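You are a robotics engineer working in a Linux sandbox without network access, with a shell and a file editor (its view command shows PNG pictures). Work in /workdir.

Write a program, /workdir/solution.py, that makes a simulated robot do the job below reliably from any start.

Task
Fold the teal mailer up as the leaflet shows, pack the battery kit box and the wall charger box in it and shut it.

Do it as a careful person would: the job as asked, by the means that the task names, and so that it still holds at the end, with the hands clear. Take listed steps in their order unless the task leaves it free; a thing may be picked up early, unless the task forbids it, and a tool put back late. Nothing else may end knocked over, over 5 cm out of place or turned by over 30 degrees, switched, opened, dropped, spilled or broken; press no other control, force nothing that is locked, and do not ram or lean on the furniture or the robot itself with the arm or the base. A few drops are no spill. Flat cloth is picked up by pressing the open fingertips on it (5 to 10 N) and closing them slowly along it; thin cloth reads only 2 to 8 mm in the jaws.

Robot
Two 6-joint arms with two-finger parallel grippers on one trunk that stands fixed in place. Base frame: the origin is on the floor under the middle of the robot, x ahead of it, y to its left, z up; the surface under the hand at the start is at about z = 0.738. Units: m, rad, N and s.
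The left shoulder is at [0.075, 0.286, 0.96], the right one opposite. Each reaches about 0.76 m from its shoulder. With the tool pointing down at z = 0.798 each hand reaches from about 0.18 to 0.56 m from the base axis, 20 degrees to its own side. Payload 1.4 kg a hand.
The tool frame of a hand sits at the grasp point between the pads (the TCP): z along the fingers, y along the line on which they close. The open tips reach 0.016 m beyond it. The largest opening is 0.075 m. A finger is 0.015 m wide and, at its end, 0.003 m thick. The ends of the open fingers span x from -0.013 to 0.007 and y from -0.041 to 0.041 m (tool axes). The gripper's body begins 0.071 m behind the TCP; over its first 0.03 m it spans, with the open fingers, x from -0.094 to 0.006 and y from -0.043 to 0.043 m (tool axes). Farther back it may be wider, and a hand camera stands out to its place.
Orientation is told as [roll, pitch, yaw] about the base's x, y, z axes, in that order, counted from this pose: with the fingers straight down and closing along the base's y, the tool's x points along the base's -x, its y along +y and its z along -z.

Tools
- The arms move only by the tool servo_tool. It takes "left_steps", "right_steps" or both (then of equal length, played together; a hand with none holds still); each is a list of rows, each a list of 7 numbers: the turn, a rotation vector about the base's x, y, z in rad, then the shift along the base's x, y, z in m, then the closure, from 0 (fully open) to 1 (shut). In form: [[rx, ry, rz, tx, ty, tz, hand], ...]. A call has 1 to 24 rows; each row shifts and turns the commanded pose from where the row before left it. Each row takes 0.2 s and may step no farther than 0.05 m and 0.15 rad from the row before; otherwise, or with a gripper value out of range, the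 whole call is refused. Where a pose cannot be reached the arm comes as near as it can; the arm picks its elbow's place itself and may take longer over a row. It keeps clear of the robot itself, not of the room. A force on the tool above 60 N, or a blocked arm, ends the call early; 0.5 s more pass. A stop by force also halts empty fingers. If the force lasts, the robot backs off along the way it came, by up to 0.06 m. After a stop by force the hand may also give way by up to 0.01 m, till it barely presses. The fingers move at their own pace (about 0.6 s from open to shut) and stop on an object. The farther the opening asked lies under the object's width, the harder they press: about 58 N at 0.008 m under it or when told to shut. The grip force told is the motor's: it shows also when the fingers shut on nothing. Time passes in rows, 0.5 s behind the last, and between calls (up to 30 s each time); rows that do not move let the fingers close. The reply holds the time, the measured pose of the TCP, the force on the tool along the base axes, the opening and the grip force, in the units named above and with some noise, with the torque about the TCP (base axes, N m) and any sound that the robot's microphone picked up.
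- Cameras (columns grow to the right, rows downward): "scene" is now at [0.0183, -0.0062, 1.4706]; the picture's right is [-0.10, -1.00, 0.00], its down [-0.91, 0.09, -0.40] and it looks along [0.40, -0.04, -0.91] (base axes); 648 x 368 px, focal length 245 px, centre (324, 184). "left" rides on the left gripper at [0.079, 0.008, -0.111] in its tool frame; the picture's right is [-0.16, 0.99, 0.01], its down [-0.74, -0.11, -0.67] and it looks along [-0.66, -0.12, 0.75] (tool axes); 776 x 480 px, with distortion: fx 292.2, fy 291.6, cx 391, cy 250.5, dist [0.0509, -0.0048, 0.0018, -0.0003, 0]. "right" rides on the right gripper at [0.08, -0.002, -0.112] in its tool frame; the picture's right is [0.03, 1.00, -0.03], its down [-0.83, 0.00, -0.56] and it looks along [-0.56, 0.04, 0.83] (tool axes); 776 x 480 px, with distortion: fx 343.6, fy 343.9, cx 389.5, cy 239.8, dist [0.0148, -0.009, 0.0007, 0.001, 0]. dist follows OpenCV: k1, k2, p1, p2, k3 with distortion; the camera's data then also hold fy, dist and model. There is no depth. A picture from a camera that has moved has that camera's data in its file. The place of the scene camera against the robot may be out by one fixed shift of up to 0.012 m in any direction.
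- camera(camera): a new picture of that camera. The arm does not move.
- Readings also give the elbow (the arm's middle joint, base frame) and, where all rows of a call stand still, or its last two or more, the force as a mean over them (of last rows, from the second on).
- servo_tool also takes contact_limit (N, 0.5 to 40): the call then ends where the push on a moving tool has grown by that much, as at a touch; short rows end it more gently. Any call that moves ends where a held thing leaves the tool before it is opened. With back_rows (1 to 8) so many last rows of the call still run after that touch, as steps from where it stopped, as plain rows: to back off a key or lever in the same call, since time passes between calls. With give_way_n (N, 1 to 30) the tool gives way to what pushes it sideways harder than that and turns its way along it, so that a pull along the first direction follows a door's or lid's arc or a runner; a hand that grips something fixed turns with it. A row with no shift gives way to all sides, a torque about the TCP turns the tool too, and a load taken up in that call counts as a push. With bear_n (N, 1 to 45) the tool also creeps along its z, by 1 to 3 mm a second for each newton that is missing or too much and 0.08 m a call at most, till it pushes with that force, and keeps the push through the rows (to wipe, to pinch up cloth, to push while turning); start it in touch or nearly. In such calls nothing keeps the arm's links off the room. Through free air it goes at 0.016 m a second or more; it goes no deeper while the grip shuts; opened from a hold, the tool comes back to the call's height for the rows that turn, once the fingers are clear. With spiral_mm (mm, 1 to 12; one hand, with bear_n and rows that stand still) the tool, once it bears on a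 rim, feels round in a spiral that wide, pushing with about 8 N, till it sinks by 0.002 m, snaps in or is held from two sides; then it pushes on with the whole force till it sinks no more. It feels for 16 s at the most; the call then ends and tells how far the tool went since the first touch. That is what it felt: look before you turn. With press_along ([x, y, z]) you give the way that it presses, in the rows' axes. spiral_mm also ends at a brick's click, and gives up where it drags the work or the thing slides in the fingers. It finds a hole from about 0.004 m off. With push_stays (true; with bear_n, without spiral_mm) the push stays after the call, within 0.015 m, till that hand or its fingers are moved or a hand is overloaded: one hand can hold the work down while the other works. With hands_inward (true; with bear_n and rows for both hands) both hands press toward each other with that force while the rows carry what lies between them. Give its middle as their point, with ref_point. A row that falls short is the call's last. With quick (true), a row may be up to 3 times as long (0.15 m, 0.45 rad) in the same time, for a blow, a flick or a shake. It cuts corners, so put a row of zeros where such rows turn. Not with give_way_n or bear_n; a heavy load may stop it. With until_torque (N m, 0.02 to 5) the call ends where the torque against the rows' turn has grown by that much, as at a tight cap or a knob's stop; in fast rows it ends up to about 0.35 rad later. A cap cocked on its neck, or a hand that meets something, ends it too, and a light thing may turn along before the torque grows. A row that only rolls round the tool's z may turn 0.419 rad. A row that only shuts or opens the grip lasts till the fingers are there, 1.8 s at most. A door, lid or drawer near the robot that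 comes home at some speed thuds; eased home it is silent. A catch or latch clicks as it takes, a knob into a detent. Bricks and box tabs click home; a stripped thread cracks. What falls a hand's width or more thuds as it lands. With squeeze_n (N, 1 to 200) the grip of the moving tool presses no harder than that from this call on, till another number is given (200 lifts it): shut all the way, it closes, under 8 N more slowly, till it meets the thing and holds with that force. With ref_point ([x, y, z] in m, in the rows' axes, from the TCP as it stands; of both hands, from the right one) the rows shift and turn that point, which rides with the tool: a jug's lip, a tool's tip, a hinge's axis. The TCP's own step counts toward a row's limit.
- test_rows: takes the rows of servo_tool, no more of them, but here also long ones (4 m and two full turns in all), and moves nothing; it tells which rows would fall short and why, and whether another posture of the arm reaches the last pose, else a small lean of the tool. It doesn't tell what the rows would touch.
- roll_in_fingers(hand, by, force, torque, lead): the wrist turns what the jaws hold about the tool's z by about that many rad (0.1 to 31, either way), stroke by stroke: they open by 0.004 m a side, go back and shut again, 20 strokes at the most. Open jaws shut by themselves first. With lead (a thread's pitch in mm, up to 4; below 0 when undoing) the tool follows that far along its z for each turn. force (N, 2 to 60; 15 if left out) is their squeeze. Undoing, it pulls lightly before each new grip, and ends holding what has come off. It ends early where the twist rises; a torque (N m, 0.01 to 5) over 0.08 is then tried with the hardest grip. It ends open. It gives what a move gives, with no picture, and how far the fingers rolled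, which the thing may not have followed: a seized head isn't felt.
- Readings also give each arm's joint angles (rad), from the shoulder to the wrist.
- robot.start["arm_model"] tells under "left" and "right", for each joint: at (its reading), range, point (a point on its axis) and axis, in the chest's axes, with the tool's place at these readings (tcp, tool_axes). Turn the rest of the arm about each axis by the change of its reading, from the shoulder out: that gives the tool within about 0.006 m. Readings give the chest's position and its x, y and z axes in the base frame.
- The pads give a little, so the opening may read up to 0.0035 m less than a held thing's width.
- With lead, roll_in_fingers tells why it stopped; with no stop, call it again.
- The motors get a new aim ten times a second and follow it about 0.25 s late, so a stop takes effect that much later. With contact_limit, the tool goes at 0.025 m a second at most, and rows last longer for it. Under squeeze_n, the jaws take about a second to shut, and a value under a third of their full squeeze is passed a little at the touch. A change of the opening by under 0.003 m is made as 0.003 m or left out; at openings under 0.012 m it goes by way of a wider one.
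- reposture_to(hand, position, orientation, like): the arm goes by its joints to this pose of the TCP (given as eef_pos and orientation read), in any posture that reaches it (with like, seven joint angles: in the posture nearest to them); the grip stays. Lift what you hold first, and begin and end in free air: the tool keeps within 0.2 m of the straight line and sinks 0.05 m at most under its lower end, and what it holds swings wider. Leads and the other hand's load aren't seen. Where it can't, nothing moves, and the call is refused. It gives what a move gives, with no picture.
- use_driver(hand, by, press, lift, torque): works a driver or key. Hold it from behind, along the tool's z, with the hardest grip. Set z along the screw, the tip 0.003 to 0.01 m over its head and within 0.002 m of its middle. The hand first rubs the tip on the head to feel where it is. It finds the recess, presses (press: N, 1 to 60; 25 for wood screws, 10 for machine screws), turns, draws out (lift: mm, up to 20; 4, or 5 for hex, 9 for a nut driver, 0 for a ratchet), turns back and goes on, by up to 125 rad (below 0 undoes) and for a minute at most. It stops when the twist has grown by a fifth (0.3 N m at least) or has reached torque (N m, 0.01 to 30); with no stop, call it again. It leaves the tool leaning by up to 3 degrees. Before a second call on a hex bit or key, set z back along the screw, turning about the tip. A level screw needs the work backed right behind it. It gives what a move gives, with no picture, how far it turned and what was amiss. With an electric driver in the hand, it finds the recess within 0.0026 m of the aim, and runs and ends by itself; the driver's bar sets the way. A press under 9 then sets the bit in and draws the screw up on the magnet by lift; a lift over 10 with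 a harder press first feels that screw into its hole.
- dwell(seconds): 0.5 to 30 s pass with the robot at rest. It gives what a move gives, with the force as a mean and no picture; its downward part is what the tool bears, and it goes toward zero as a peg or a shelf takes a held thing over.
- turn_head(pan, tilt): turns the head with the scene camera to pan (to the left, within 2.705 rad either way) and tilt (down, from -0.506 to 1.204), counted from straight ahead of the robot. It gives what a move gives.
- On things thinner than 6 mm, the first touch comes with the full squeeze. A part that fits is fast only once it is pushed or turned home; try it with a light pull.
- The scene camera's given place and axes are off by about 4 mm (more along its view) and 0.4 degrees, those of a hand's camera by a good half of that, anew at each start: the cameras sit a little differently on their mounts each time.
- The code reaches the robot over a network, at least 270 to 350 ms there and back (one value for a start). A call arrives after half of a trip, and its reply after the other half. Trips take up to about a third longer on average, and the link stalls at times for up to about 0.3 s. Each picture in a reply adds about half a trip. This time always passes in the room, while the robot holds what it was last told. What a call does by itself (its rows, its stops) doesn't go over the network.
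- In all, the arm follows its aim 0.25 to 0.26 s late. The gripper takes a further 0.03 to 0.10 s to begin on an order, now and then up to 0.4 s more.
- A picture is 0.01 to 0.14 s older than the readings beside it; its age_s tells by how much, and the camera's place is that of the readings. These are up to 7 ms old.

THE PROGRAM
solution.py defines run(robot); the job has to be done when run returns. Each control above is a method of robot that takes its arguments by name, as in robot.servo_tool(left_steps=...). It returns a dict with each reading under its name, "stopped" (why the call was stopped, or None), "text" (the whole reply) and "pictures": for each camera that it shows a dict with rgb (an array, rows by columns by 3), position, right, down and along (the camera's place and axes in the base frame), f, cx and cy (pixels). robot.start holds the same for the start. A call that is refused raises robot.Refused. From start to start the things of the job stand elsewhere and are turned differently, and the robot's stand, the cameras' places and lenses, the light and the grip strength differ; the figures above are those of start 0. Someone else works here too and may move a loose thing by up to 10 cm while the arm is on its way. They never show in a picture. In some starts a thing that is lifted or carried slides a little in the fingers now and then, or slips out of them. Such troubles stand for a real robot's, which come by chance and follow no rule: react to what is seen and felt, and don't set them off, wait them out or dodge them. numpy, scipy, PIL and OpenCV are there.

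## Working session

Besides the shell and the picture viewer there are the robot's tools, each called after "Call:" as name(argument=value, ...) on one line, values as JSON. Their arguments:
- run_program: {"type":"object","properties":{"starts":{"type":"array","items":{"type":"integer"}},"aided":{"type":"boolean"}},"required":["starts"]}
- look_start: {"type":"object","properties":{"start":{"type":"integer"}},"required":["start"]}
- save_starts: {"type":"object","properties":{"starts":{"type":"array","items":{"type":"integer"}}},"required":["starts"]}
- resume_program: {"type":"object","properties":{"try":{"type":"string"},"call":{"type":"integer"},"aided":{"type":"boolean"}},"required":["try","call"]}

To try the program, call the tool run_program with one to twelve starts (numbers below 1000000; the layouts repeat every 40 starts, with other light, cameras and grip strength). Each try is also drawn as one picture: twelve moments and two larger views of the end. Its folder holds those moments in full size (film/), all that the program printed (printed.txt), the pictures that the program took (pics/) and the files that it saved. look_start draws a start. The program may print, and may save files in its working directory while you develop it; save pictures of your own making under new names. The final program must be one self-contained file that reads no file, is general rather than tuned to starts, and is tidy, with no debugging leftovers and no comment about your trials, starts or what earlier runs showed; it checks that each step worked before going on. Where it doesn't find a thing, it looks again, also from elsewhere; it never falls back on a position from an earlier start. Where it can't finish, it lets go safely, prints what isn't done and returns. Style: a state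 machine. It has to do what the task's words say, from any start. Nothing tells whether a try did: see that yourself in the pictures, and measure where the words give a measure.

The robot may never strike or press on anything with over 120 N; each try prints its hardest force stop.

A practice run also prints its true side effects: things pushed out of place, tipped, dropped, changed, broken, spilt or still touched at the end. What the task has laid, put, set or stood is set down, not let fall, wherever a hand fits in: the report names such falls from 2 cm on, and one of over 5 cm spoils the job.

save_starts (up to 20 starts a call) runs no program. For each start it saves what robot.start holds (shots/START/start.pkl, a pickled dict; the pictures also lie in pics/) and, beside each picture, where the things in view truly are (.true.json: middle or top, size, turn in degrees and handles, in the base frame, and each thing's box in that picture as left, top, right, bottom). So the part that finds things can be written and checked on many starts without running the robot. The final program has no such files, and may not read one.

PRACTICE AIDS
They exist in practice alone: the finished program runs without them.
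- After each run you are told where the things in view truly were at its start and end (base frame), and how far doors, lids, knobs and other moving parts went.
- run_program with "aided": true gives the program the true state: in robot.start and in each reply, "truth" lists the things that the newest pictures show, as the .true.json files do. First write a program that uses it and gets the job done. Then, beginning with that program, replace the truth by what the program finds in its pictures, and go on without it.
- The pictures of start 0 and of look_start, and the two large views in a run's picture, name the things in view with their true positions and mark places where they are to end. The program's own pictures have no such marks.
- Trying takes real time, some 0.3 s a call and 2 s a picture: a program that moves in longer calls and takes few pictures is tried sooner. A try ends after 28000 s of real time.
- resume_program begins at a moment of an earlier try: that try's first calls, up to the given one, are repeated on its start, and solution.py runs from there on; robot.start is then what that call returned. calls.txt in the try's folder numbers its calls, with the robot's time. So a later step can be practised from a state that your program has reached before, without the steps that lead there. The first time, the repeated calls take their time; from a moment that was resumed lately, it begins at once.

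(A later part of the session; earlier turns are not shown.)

View /workdir/tmp/m.png

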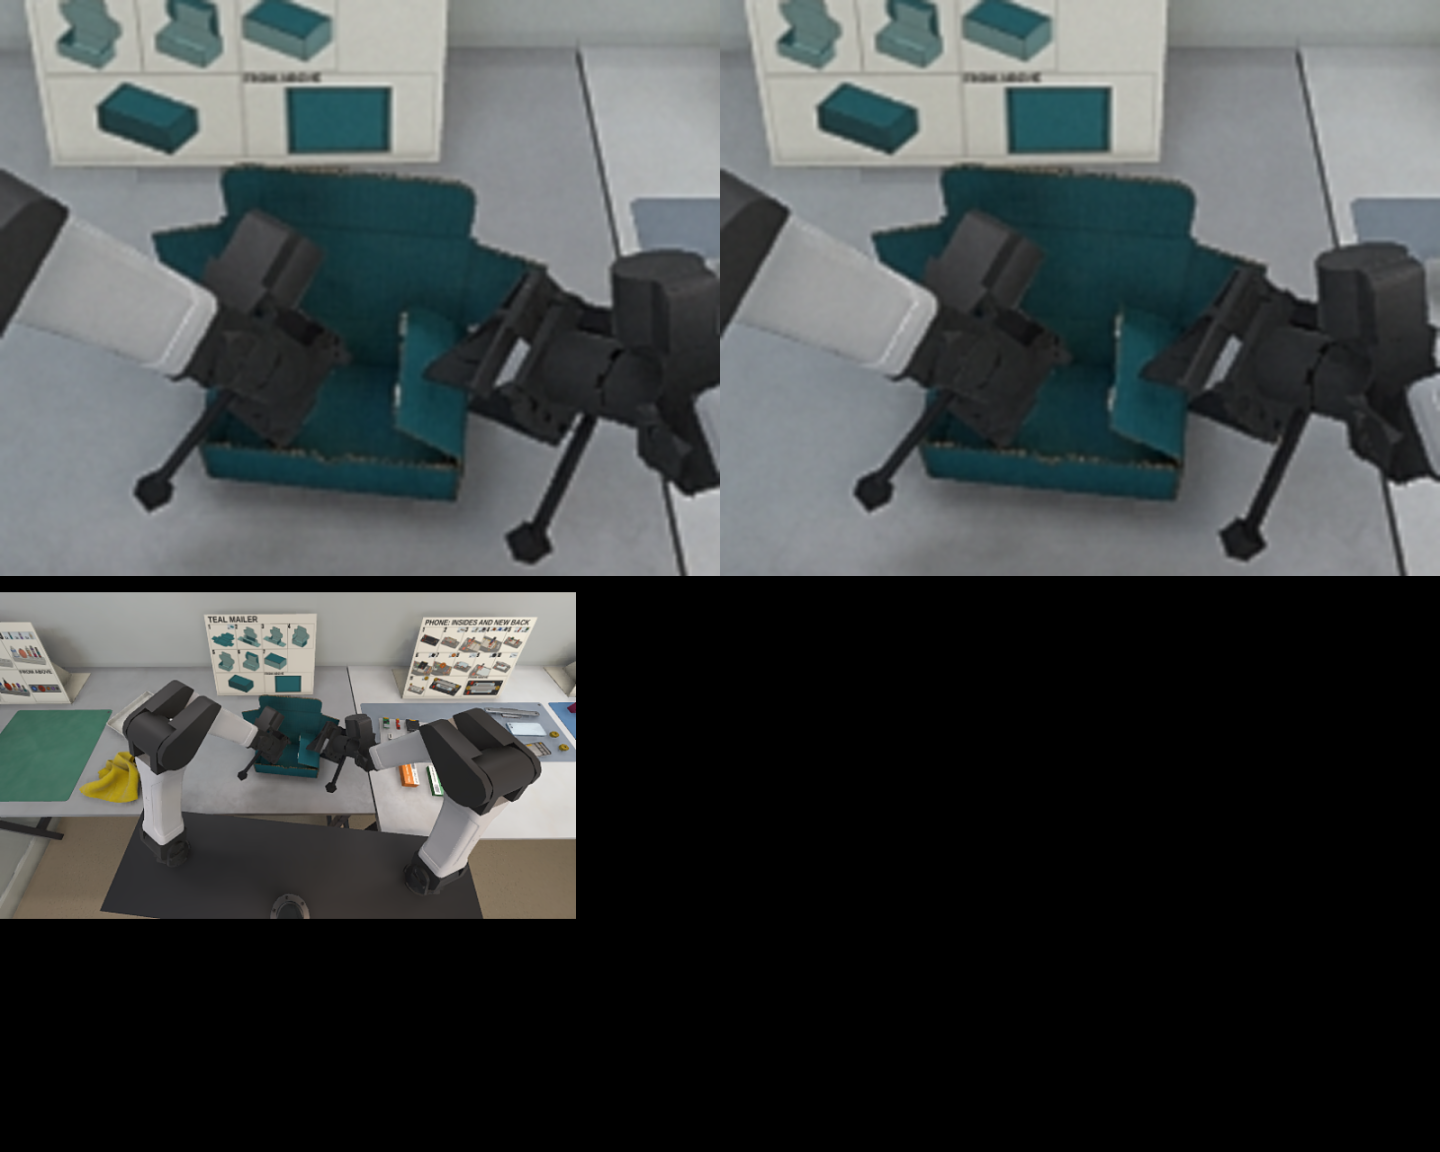

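```bash
cd /workdir && wc -l src/*.py && cat src/h_folds.py | head -c 29000
```

```text
    95 src/a_math.py
   272 src/b_arm.py
    76 src/c_vision.py
   152 src/d_blank.py
   238 src/e_rig.py
   150 src/f_track.py
    72 src/f_ucarton.py
    60 src/f_vtable.py
   180 src/g_plan.py
   437 src/h_folds.py
   121 src/i_room.py
   569 src/m_job.py
   107 src/z_dev.py
  2529 total


# ---------------------------------------------------------------- motions of one hand
# Each is told for the right hand, in the mailer's axes, in mm, degrees and N, and is mirrored for the left.

SPRING_BACK = (10, 55, 95, 138, 180), (0, 20, 46, 75, 105)
SPRUNG_SIDE = 50, 40, 67


def kept(angle):
    """The angle that a fresh crease springs back to."""
    return np.interp(angle, *SPRING_BACK)


def bend_for(angle):
    return np.interp(angle, *SPRING_BACK[::-1])


def tips_at(m, hand, point, heading, tilt, roll, offset=0.0):
    mirror = -SIDE[hand]
    return pose(point, m.level @ attitude(mirror * heading, tilt, mirror * roll)) @ pose([0, mirror * offset * MM, 0])


def against(m, panel, face, tips, opening=0.0, also=(), finger=0):
    """The pose shifted along a panel's normal until the fingers just touch its inner (1) or outer (-1) face."""
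    balls = fingers(opening)
    balls = carry(tips, balls[balls[:, 1] * finger >= 0])
    beyond, height = (a[[NAMES.index(name) for name in (panel, *also)]] for a in m.locate(balls[:, :3]))
    depth = (balls[:, 3] + HALF_CARD - face * height - 3 * beyond).max()
    return pose(m.vector(panel, 0, 0, face * depth)) @ tips


def astride(m, hand, first, second, tilt, **changes):
    """A stop with each fingertip on the outside of a panel; first and second give the panel and the spot on it."""
    a, b = (m.point(panel, x, SIDE[hand] * y, -1.5) for panel, x, y in (first, second))
    x, y, z = m.level.T @ (a - b) * [1, -SIDE[hand], 1] / MM
    opening = np.sqrt(x * x + y * y + z * z)
    tips = tips_at(m, hand, (a + b) / 2, np.arctan2(-x, y) / DEG, tilt, np.arcsin(z / opening) / DEG)
    for panel, finger in ((first[0], -SIDE[hand]), (second[0], SIDE[hand])) * 2:
        tips = against(m, panel, -1, tips, opening, finger=finger)
    return replace(Stop(tips, opening, mailer=m, touch=(first[0], second[0]), speed=0.05), **changes)


def look_at(m, target, distance, heading, pick, hand):
    """Point the hand's camera at a point, so that it shows beyond the fingertips. The heading is the robot's."""
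    turn = attitude(-SIDE[hand] * pick(heading, 30), pick(20, 15))
    eye = target - pick(distance, 80) * MM * (turn @ rotv(-pick(20, 5) * DEG * EY) @ EZ)
    return [Stop(pose(eye, turn) @ pose([-0.08, 0, 0.127]), mailer=m)]


def watch(m, pick, hand):
    return look_at(m, m.point("base", 30, 0, 40), 400, 80, pick, hand)


SURVEY = ((0.39, 0.06, 0.19, 40, 0), (0.32, 0.21, 0.10, 55, 15), (0.51, 0.21, 0.11, 100, -10), (0.49, 0.06, 0.13, 10, 20),
          (0.41, -0.04, 0.10, 95, -20), (0.32, -0.01, 0.10, 45, 0), (0.38, 0.10, 0.09, -20, 0), (0.38, 0.35, 0.15, 80, 0))


def survey(m, x, y, z, heading, roll, pick, hand):
    """One of the poses, spread over the working space, from which the hand's camera sees much of the flat blank."""
    point = x, np.clip(m.place[1, 3], -0.15, 0.15) + SIDE[hand] * pick(y, 0.04), m.place[2, 3] + z
    return [Stop(pose(point, attitude(-SIDE[hand] * pick(heading, 20), pick(8, 35), -SIDE[hand] * pick(roll, 15))), mailer=m)]


def hold_down(m, hand, panel, x, y, turn, opening=0.0, force=18.0):
    """Press a panel onto the table; a base that is tipped up is led down."""
    def stop(now):
        tips = tips_at(m, hand, now.point(panel, x, SIDE[hand] * y), *turn)
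        return Stop(against(now, panel, 1, tips, opening), opening, mailer=now, touch=(panel, "table"), speed=0.05)

    tilts = [m.tilt] if panel == "back" else np.linspace(0, m.tilt, int(1.8 + m.tilt / 15))[::-1]
    down = [stop(m.lying(tilt)) for tilt in tilts]
    return [down[0].shifted(0.035 * EZ), *down, replace(down[-1], force=-force * EZ)]


def hold_back(m, pick, hand):
    return hold_down(m.tipped(0), hand, "back", pick(95, 8), pick(45, 40), (pick(45, 50), pick(15, 25), 0), 60, 22)


def hold_back_far(m, pick, hand, swing):
    swung = m.tipped(swing + 10).bent({"front": 8})
    return hold_down(swung, hand, "back", pick(106, 8), pick(75, 25), (pick(90, 40), pick(-15, 35), pick(5, 25)), force=28)


def hold_base(m, pick, hand):
    return hold_down(m, hand, "base", pick(5, 20), pick(0, 60), (pick(60, 60), pick(25, 20), pick(-20, 25)))


def flatten_base(m, pick, hand, swing):
    return hold_down(m.tipped(kept(swing)), hand, "base", pick(10, 20), pick(30, 40), (pick(90, 60), pick(35, 13), pick(0, 20)))


def hold_base_rear(m, pick, hand):
    return hold_down(m, hand, "base", pick(32, 15), pick(78, 20), (pick(75, 50), pick(36, 12), pick(-10, 20)))


def hold_inside(m, pick, hand):
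    return hold_down(m, hand, "base", pick(-12, 25), pick(35, 30), (pick(45, 60), pick(26, 20), pick(12, 30)))


def hold_side(m, pick, hand):
    return hold_down(m, hand, hand + " inner", pick(0, 15), pick(200, 10), (pick(85, 30), pick(35, 12), 0), WIDE, 28)


def hold_outer(m, pick, hand):
    return hold_down(m, hand, hand + " outer", pick(0, 45), pick(135, 22), (pick(40, 120), pick(15, 35), pick(0, 35)))


def drag(hold, way, pick, hand):
    """Together with the other hand: slide the mailer through a list of its poses."""
    *down, held = hold(way[0], pick, hand)
    held.force = -8 * EZ
    moves = [now.place @ inv(way[0].place) for now in way]
    spots = [apply(move, held.pose[:3, 3]) for move in moves]
    pulls = [held.force - 0.45 * held.force[2] * unit(b - a) for a, b in zip(spots, spots[1:])]
    return [*down[:2], down[-1], held,
            *(replace(held, pose=move @ held.pose, mailer=now, force=pull) for move, now, pull in zip(moves[1:], way[1:], pulls)),
            *(replace(stop, pose=moves[-1] @ stop.pose, mailer=way[-1]) for stop in (held, down[-1], *down[1::-1]))]


def lift_edge(bend, panel, edge, hinge, turn, offset, goal, pick, hand, leeway=25):
    """Press one pad against the edge of a lying panel and lift it by friction, so that its crease keeps an angle."""
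    m = bend(0)
    heading, tilt, roll = turn[0], pick(turn[1], 20), turn[2]
    along = pick(0, leeway) * PANELS[panel].axis[:2]
    axle = m.point("base", *(hinge + along), -1)
    out = unit(m.point(panel, *(edge + along), -1) - axle)
    radius = np.linalg.norm(np.subtract(edge, hinge))

    def stop(angle, beyond, opening=30.0, inward=0.0, upward=0.0, stays=None):
        ray, lift = (np.cos(a * DEG) * out + np.sin(a * DEG) * EZ for a in (angle, angle + 90))
        tips = tips_at(m, hand, axle + (radius + beyond) * MM * ray, heading, tilt, roll, offset * 15)
        return Stop(tips, opening, upward * lift - inward * ray, bend(stays or angle), (panel, "table"), speed=0.05)

    rest = kept(goal - 10)
    return [stop(0, -2, 46).shifted(0.03 * EZ), stop(0, -2, 46).shifted(0.006 * EZ, exact=True), stop(0, -2, 46, 0, -1),
            stop(0, -2, 30, 0, -1), replace(stop(0, -3, 30, 10, -4), pause=2),
            replace(stop(200 / radius, -3, 30, 11, 2), speed=0.01), replace(stop(600 / radius, -3, 30, 11, 2), speed=0.02),
            *(stop(angle, -3, 30, 11, 3) for angle in np.linspace(1100 / radius, goal, 4)),
            stop((goal + rest) / 2, -2, 30, 5), stop(rest, -1, 30, 2), stop(rest, 20)]


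def tip_base(m, pick, hand):
    """Lift the front edge, so that the base turns about the back wall's crease and stays off the table."""
    y = SIDE[hand] * 45
    return lift_edge(m.tipped, "front", (-135.5, y), (66.4, y), (90, 10, -10), -1, 32,
                     pick, hand)


def raise_front(m, pick, hand, swing):
    """With one finger under the front edge, swing the base up; once it is pressed flat again, bring the wall up."""
    y, tilt, steep, roll = SIDE[hand] * pick(60, 35), pick(22, 25), pick(-36, 16), pick(-38, 10)
    flat = m.lying().bent({"back": kept(swing)})

    def stop(now, x, force, lean, sunk=0.0, opening=WIDE, **changes):
        point = now.point("front", x, y, -1.5)
        point[2] = max(point[2] - sunk, flat.place[2, 3] + 0.003)
        tips = tips_at(m, hand, point, 90, tilt, lean, -opening / 2)
        return replace(Stop(tips, opening, now.vector("front", 0, 0, force), now, ("front", "table"), speed=0.06), **changes)

    def tipped(angle, x, force=0.0, **changes):
        high = angle > 45
        return stop(m.tipped(angle).bent({"front": m.angles["front"] + 8 * high}), x, force, np.interp(angle, [12, 30], [steep, roll]),
                    0.012 * (not high), 40 if high else WIDE, held=False, **changes)

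    def raised(angle, x, force=0.0, **changes):
        return stop(flat.bent({"front": angle}), x, force, np.interp(angle, [30, 80], [roll, -20]), **changes)

    start, sprung = m.angles["back"], flat.bent({"front": 50})
    return [tipped(start, -147).shifted(0.035 * EZ), tipped(start, -145, exact=True), tipped(start, -130),
            tipped(max(start, 12), -122, 2), tipped(max(start, 30), -118, 3), tipped(50, -116, 3), tipped(25 + swing / 2, -115, 3),
            tipped(swing, -114, 3), tipped(25 + swing / 2, -114), tipped(50, -114), tipped(34, -116), tipped(16, -114),
            raised(35, -120, 5), raised(60, -120, 5), raised(90, -118, 4),
            raised(60, -120), raised(38, -124, mailer=sprung), raised(36, -154, mailer=sprung)]


def push_over(m, crease, panel, knots, goal, moment, hand, leave, flex={}, rest=None):
    """Lead a panel round a crease to the goal with shut fingers, and let it spring back.

    Each knot gives an angle, the spot on the panel and the hand's turn there. The hand comes and goes by the
    shift leave, in the panel's axes. Other creases flex meanwhile by the angles given."""
    start = m.angles[crease]
    rest = rest or max(start, kept(goal))
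    angles, *columns = np.array(knots, float).T

    def stop(angle, load=0.0):
        now = m.bent({crease: angle} | {name: m.angles[name] + by(angle) * load for name, by in flex.items()})
        x, y, *turn = (np.interp(angle, angles, column) for column in columns)
        y *= SIDE[hand]
        tips = against(now, panel, -1, tips_at(m, hand, now.point(panel, x, y), *turn),
                       also=[name for name in flex if PANELS[name].parent == panel])
        lever = (np.r_[x, y, 0] * MM - PANELS[crease].crease) @ PANELS[crease].out
        return Stop(tips, 0, now.vector(panel, 0, 0, load * moment / lever), now, (panel, *flex))

    def off(at):
        near = at.shifted(at.mailer.vector(panel, 0, 0, -0.008))
        return [near, near.shifted(at.mailer.vector(panel, leave[0], SIDE[hand] * leave[1], 0) * MM, touch=())]

    there = [stop(angle, np.interp(angle, [start, bend_for(start) + 1, bend_for(start) + 12], [0, 0.4, 1]))
             for angle in (*np.linspace(start, goal - 8, 6), goal)]
    there[-1].exact = True
    back = [stop(angle) for angle in np.linspace(goal, rest - 8, 4)[1:]]
    away = off(back[-1])
    away[-1].mailer = m.bent({crease: rest})
    return off(there[0])[::-1] + there + back + away


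def crease_front(m, pick, hand, goal=155):
    y, heading, tilt = pick(-35, 12), pick(90, 30), pick(20, 20)
    knots = (45, -120, y, heading, tilt, pick(-23, 20)), (150, -114, y, heading, tilt, pick(-20, 15))
    return push_over(m, "front", "front", knots, goal, 0.28, hand, (-35, 0))


def stand_front(m, pick, hand):
    spot = -118, pick(-20, 30), pick(90, 30), pick(20, 20), pick(-22, 20)
    return push_over(m, "front", "front", [(0, *spot)], 95, 0.08, hand, (-35, 0), rest=87)


def raise_back(m, pick, hand):
    knots = ((20, pick(203, 20), pick(134, 5), pick(3, 30), pick(22, 25), pick(62, 12)),
             (80, pick(182, 10), pick(116, 12), pick(10, 30), pick(8, 25), pick(68, 15)))
    return push_over(m, "back", hand + " wing", knots, 100, 0.35, hand, (0, 60),
                     {"lid": lambda a: 6, hand + " wing": lambda a: 6})


def crease_back(m, pick, hand, goal=160):
    knots = ((44, pick(190, 20), pick(122, 10), pick(10, 30), pick(12, 25), pick(65, 12)),
             (95, pick(152, 6), pick(88, 6), pick(22, 30), pick(0, 25), pick(60, 20)),
             (150, pick(148, 6), pick(86, 6), pick(15, 40), pick(0, 25), pick(35, 25)))
    return push_over(m, "back", "lid", knots, goal, 0.34, hand, (0, 80),
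                     {"lid": lambda a: 3, hand + " wing": lambda a: 0, hand + " back ear": lambda a: 0})


def stand_back(m, pick, hand):
    spot = pick(195, 25), pick(125, 12), pick(12, 30), pick(10, 25), pick(62, 20)
    return push_over(m, "back", hand + " wing", [(0, *spot)], 93, 0.1, hand, (0, 60),
                     {"lid": lambda a: 2, hand + " wing": lambda a: 2}, 87)


def twist_front_ear(m, pick, hand, goal=158):
    """Take the ear from above and turn it in; the hand keeps the limp wall in place."""
    ear, tilt, first = hand + " front ear", pick(0, 15), max(m.angles[hand + " front ear"], pick(15, 15))

    def stop(angle, opening, wall=84.0, facing=None, **changes):
        now = m.bent({ear: angle, "front": wall})
        turn = rotv((wall - 90) * DEG * EY) @ attitude(SIDE[hand] * (90 - (facing or angle)), tilt)
        tips = pose(now.point(ear, -111, SIDE[hand] * 146), m.level @ turn)
        return Stop(tips, opening, mailer=now, touch=(ear, "front"), **changes)

    around, sprung = stop(m.angles[ear], 40, m.angles["front"], first), stop(92, 36)
    return [around.shifted(0.035 * EZ, exact=True), around, replace(around, opening=0, pause=2),
            *(stop(angle, 0) for angle in np.linspace(first, goal, 7)[:-1]), stop(goal, 0, pause=4),
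            stop(125, 0), stop(92, 0), sprung, sprung.shifted(0.035 * EZ, mailer=m.bent({ear: kept(goal)}))]


def crease_back_ear(m, pick, hand, goal=155):
    knots = ((0, pick(83, 3), 148, pick(3, 50), pick(5, 30), pick(50, 25)),
             (75, pick(83, 3), 145, pick(10, 60), pick(35, 25), pick(28, 35)),
             (150, pick(83, 3), 145, pick(48, 60), pick(35, 25), pick(-15, 35)))
    return push_over(m, hand + " back ear", hand + " back ear", knots, goal, 0.04, hand, (pick(20, 30), 28),
                     {"back": lambda a: np.interp(a, [30, 150], [6, -14])})


def lift_side(m, pick, hand):
    outer, top, inner = side_parts(hand)[:3]
    return lift_edge(lambda a: m.bent({outer: 0, top: 0.4 * a, inner: 0.6 * a}), inner, (0, SIDE[hand] * 250),
                     (0, SIDE[hand] * 181), (0, 15, 10), 1, 54, pick, hand, 8)


def pull_side(m, pick, hand):
    """Take an inner wall that stands up by itself and draw the outer wall off the table with it."""
    outer, top, inner = side_parts(hand)[:3]
    up, crest, over = (m.angles[name] for name in (outer, top, inner))
    return twist(m, hand, inner, (pick(0, 25), 232), m.bent({outer: 0, top: 0, inner: 90}), (0, pick(20, 25), 0),
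                 [{outer: angle, top: share * crest, inner: share * over}
                  for angle, share in ((up, 1), (45, 0.5), (65, 0.25), (86, 0), (65, 0.2), (45, 0.4))])


def side_parts(side):
    return [f"{side} {name}" for name in ("outer", "top", "inner", "front ear", "back ear")]


def latch(m, hand, x, tilt):
    """Squeeze the doubled wall shut; then one fingertip keeps its foot in place while the palm presses the tabs home."""
    def stop(z, opening, force=0.0, roll=0.0, **changes):
        tips = tips_at(m, hand, m.point("base", x, SIDE[hand] * (105 - 0.5 * roll), z), 0, tilt, roll)
        return Stop(tips, opening, force * m.vector("base", 0.15, 0, -1), m, (*side_parts(hand), "base", "table", "front"),
                    side_parts(hand), speed=0.05, at=(0.008, 0, -0.087), **changes)

    return [stop(12, 20, 3), stop(12, 0, 3, pause=3, then="ratchet"), stop(13, 12.5, pause=2), stop(7, 12.5, 3, -5),
            stop(6, 12.5, 40, -5, pause=4, then="press_home"), stop(13, 16), stop(14, 44), stop(95, 44)]


def fold_side(m, pick, hand):
    """Stand the side up with shut fingers; then one finger rolls the inner wall over while the other backs the outer."""
    outer, top, inner = side_parts(hand)[:3]
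    side, x, first, last, lean = SIDE[hand], pick(12, 8), pick(18, 25), pick(34, 2), pick(55, 8)
    touch = (outer, top, inner, hand + " front ear", hand + " back ear", "table")

    def shape(up, over):
        return m.bent({outer: up, top: (crest := np.interp(over, [0, 45, 90, 145, 180], [0, 20, 55, 78, 85])), inner: over - crest})

    def pushed(up, over, y, force, opening=0.0, roll=lean, **changes):
        now = shape(up, over)
        tips = tips_at(m, hand, now.point(inner, x, side * y), 0, np.interp(up, [0, 90], [first, last]), roll, -opening / 2)
        tips = against(now, inner, -1, tips, opening)
        tips[2, 3] = max(tips[2, 3], m.place[2, 3] + 0.002)
        return Stop(tips, opening, now.vector(inner, 0, 0, force), now, touch, speed=0.06, **changes)

    def pinched(over, back, front, up=90, **changes):
        now = shape(up, over)
        a, b = now.point(outer, x, side * back, np.interp(over, [115, 145], [-4.5, -1.5])), now.point(inner, x, side * front, -1.5)
        tips = tips_at(m, hand, (a + b) / 2, 0, last, np.arcsin(unit(b - a)[2]) / DEG)
        return Stop(tips, np.linalg.norm(b - a) / MM, -3 * EZ, now, touch, speed=0.05, **changes)

    up, over = m.angles[outer], m.angles[top] + m.angles[inner]
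    if over > 60:
        around = pinched(over, 140, 225, up)
        around.force, around.opening = (0, 0, 0), min(around.opening + 10, WIDE)
        begin = [around.shifted(-back * around.pose[:3, 2], exact=back == 0.015) for back in (0.05, 0.015, 0)]
        begin.append(pinched(max(over - 10, 95), 138, 227, (up + 86) / 2))
    else:
        under, bent = pushed(up, over, 238, 0, exact=True), max(over, 30)
        under.pose[2, 3] = max(m.place[2, 3] + 0.0015, under.pose[2, 3] - 0.01)
        before = under.shifted(m.vector("base", 0, side * 0.026, 0))
        begin = [before.shifted(0.03 * EZ, exact=False), before, under, pushed(up + 6, bent, 233, 0.5),
                 *(pushed(angle, bent, 227, 1.5) for angle in (18, 40, 62) if angle > up + 8), pushed(80, bent, 227, 1.5, 0, 50),
                 pushed(85, bent + 5, 227, 1.5, 62, 50, pause=2), pushed(88, (bent + 80) / 2, 227, 1.5, 62, 48),
                 pushed(89, 80, 227, 2, 62, 45)]
    return [*begin, pinched(105, 135, 230, 86), pinched(125, 131, 235, 86), pinched(140, 127, 240, 88),
            pinched(150, 123, 244, pause=1), *latch(shape(90, 180), hand, x, last)]


def hold_wall(m, pick, hand):
    """Pinch the finished side wall and press it onto the table."""
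    tips = tips_at(m, hand, m.point("base", pick(-30, 18), SIDE[hand] * 105, pick(42, 10)), 0, pick(25, 25), 0)
    around = Stop(tips, 32, mailer=m, touch=side_parts(hand))
    shut = replace(around, opening=4, clasp=around.touch)
    return [around.shifted(0.05 * EZ), around, shut, replace(shut, force=-12 * EZ)]


def twist(m, hand, panel, spot, upright, turn, states):
    """Pinch a panel at a spot, lead it through the states and let go. The turn is the hand's in the upright state."""
    spot = spot[0], SIDE[hand] * spot[1]
    hold = inv(upright.frames[panel]) @ tips_at(m, hand, upright.point(panel, *spot), *turn)
    shut = [Stop(now.frames[panel] @ hold, 0, mailer=now, touch=(panel,)) for now in map(m.bent, states)]
    around = shut[0].shifted(m.point(panel, *spot) - shut[0].pose[:3, 3], opening=40, mailer=m)
    end = replace(shut[-1], opening=36)
    farthest = max(shut, key=lambda stop: stop.mailer.angles[panel])
    farthest.pause = 4
    return [around.shifted(-0.035 * around.pose[:3, 2], exact=True), around, replace(around, opening=0, pause=2), *shut,
            end, end.shifted(-0.035 * end.pose[:3, 2])]


def twist_wing(m, pick, hand):
    wing, lid = hand + " wing", pick(3, 8)
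    return twist(m, hand, wing, (pick(222, 10), 138), m.bent({wing: 0, "lid": 90 - m.angles["back"]}),
                 (90, pick(50, 20), 0), [{wing: angle, "lid": lid} for angle in (pick(20, 12), 45, 70, 90, 108, 80, 55)])


def twist_flap(m, pick, hand):
    lean = pick(-8, 12)
    states = ((3, pick(22, 10)), (0, 45), (lean / 2, 65), (lean, 85), (lean, 100), (0, 75), (3, 52))
    return twist(m, hand, "flap", (307, pick(42, 35)), m.bent({"flap": 0, "lid": 90 - m.angles["back"]}),
                 (90, pick(25, 35), 0), [{"lid": lid, "flap": flap} for lid, flap in states])


def lead_wings(m, pick, hand):
    """Together with the other hand: press the wings in and bring the lid down till they are between the side walls."""
    wing, inboard, tilts = hand + " wing", pick(62, 12), (pick(15, 30), pick(35, 30))

    def stop(lid, angle, inward=3.0, down=3.0, **changes):
        now = m.bent({"lid": lid, "left wing": angle, "right wing": angle})
        return astride(now, hand, ("flap", 277, inboard), (wing, 233, 130), np.interp(lid, [0, 60], tilts),
                       force=now.vector(wing, 0, 0, inward) - down * EZ, touch=(wing, "flap", "lid"), **changes)

    lid, away = m.angles["lid"], m.vector("base", 0, SIDE[hand], 1)
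    first, last = stop(lid, m.angles[wing], 0, 0), stop(62, 89, 0, 0)
    return [first.shifted(0.025 * away), first.shifted(0.008 * away, exact=True), first, stop(lid + 3, 80, 1.5),
            stop(lid + 8, 102), stop(22, 102), stop(36, 102), stop(50, 100), stop(62, 98), last,
            last.shifted(0.03 * away)]


def hold_rim(m, pick, hand):
    """Press on the top of the side wall, next to the wing."""
    tips = tips_at(m, hand, m.point("base", pick(15, 15), SIDE[hand] * 102.5, 72), pick(0, 30), pick(20, 25), pick(38, 12))
    down = Stop(tips, mailer=m, touch=(*side_parts(hand), hand + " wing", "lid"), speed=0.05)
    return [down.shifted(m.vector("base", 0, SIDE[hand] * 0.025, 0.025)),
            down.shifted(m.vector("base", 0, SIDE[hand] * 0.002, 0.008), exact=True), down, replace(down, force=-16 * EZ)]


def tuck_flap(m, pick, hand):
    """One finger bends the flap in while the other brings the lid down and presses it shut."""
    y, tilt, shut = pick(10, 35), pick(25, 25), 180 - m.angles["back"]

    def stop(above, flap, force=3.0, **changes):
        return astride(m.bent({"lid": shut - above, "flap": flap}), hand, ("flap", 304, y), ("lid", 238, y), tilt,
                       force=m.vector("base", force, 0, -force), **changes)

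    def pressed(above, force=0.0, **changes):
        now = m.bent({"lid": shut - above, "flap": 95})
        tips = tips_at(m, hand, now.point("lid", 238, SIDE[hand] * y, -1.5), 90, tilt, -8 - above, 27)
        return Stop(against(now, "lid", -1, tips, 54, finger=SIDE[hand]), 54, -force * EZ, now, ("lid", "flap", "front"),
                    speed=0.05, **changes)

    above, flap = shut - m.angles["lid"], m.angles["flap"]
    first, last = stop(above, flap, 0), pressed(0)
    return [first.shifted(0.035 * EZ), first.shifted(0.012 * EZ, exact=True), first, stop((above + 40) / 2, 85, 2),
            stop(38, 118, pause=2), stop(28, 118), stop(19, 116), pressed(14, 3), pressed(7, 5),
            pressed(0, 10, pause=3), last, last.shifted(0.04 * EZ)]


def shift_carton(m, goal, height, carton, pick, hand):
    """Go down beside a carton, and later down to its goal from the height given. The hand heads along their x."""
    tilt = pick(15, 40)
    low = max(0.005 + 0.005 * np.sin(abs(tilt) * DEG), carton.size[2] - 0.017)
    hold = pose([0.006 * np.tan(tilt * DEG) - 0.003, 0, low], attitude(0, tilt))
    around = Stop(carton.place @ hold, WIDE, mailer=m, touch=(carton.name, "table"), speed=0.06)
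    there = replace(around, pose=goal @ hold, opening=carton.size[1] / MM + 8, touch=(*CARTONS, *NAMES, "table"))
    return [around.shifted(0.05 * EZ), around.shifted(0.032 * EZ, exact=True), replace(around, exact=True),
            there.shifted(height * EZ), there]



def slide_carton(m, goal, carton, pick, hand):
    """Press both fingertips on a box that lies too far off for a grip, and slide it."""
    away = carton.place[:2, 3] - SHOULDER[hand]
    turn = gap(carton.place, goal)[1][2]
    heading = pick((np.arctan2(away[1], away[0]) - 0.2 * turn - carton.heading) / DEG, 40)
    hold = pose([0, 0, carton.size[2] + 0.002], attitude(heading, pick(30, 35)))

    def stop(u, force=(0, 0, 0)):
        return Stop(blend(carton.place, goal, u) @ hold, 34, force, m, (carton.name, "table"), speed=0.05)

    pull = 1.5 * unit(goal[:3, 3] - carton.place[:3, 3]) - 6 * EZ
    return [stop(0).shifted(0.04 * EZ), stop(0).shifted(0.01 * EZ, exact=True), stop(0), stop(0, -6 * EZ),
            *(stop(u, pull) for u in (0.15, 0.5, 1)), stop(1), stop(1).shifted(0.04 * EZ)]
```

```bash
cd /workdir && cat src/h_folds.py | tail -c +29001
```

```text
(no output)
```

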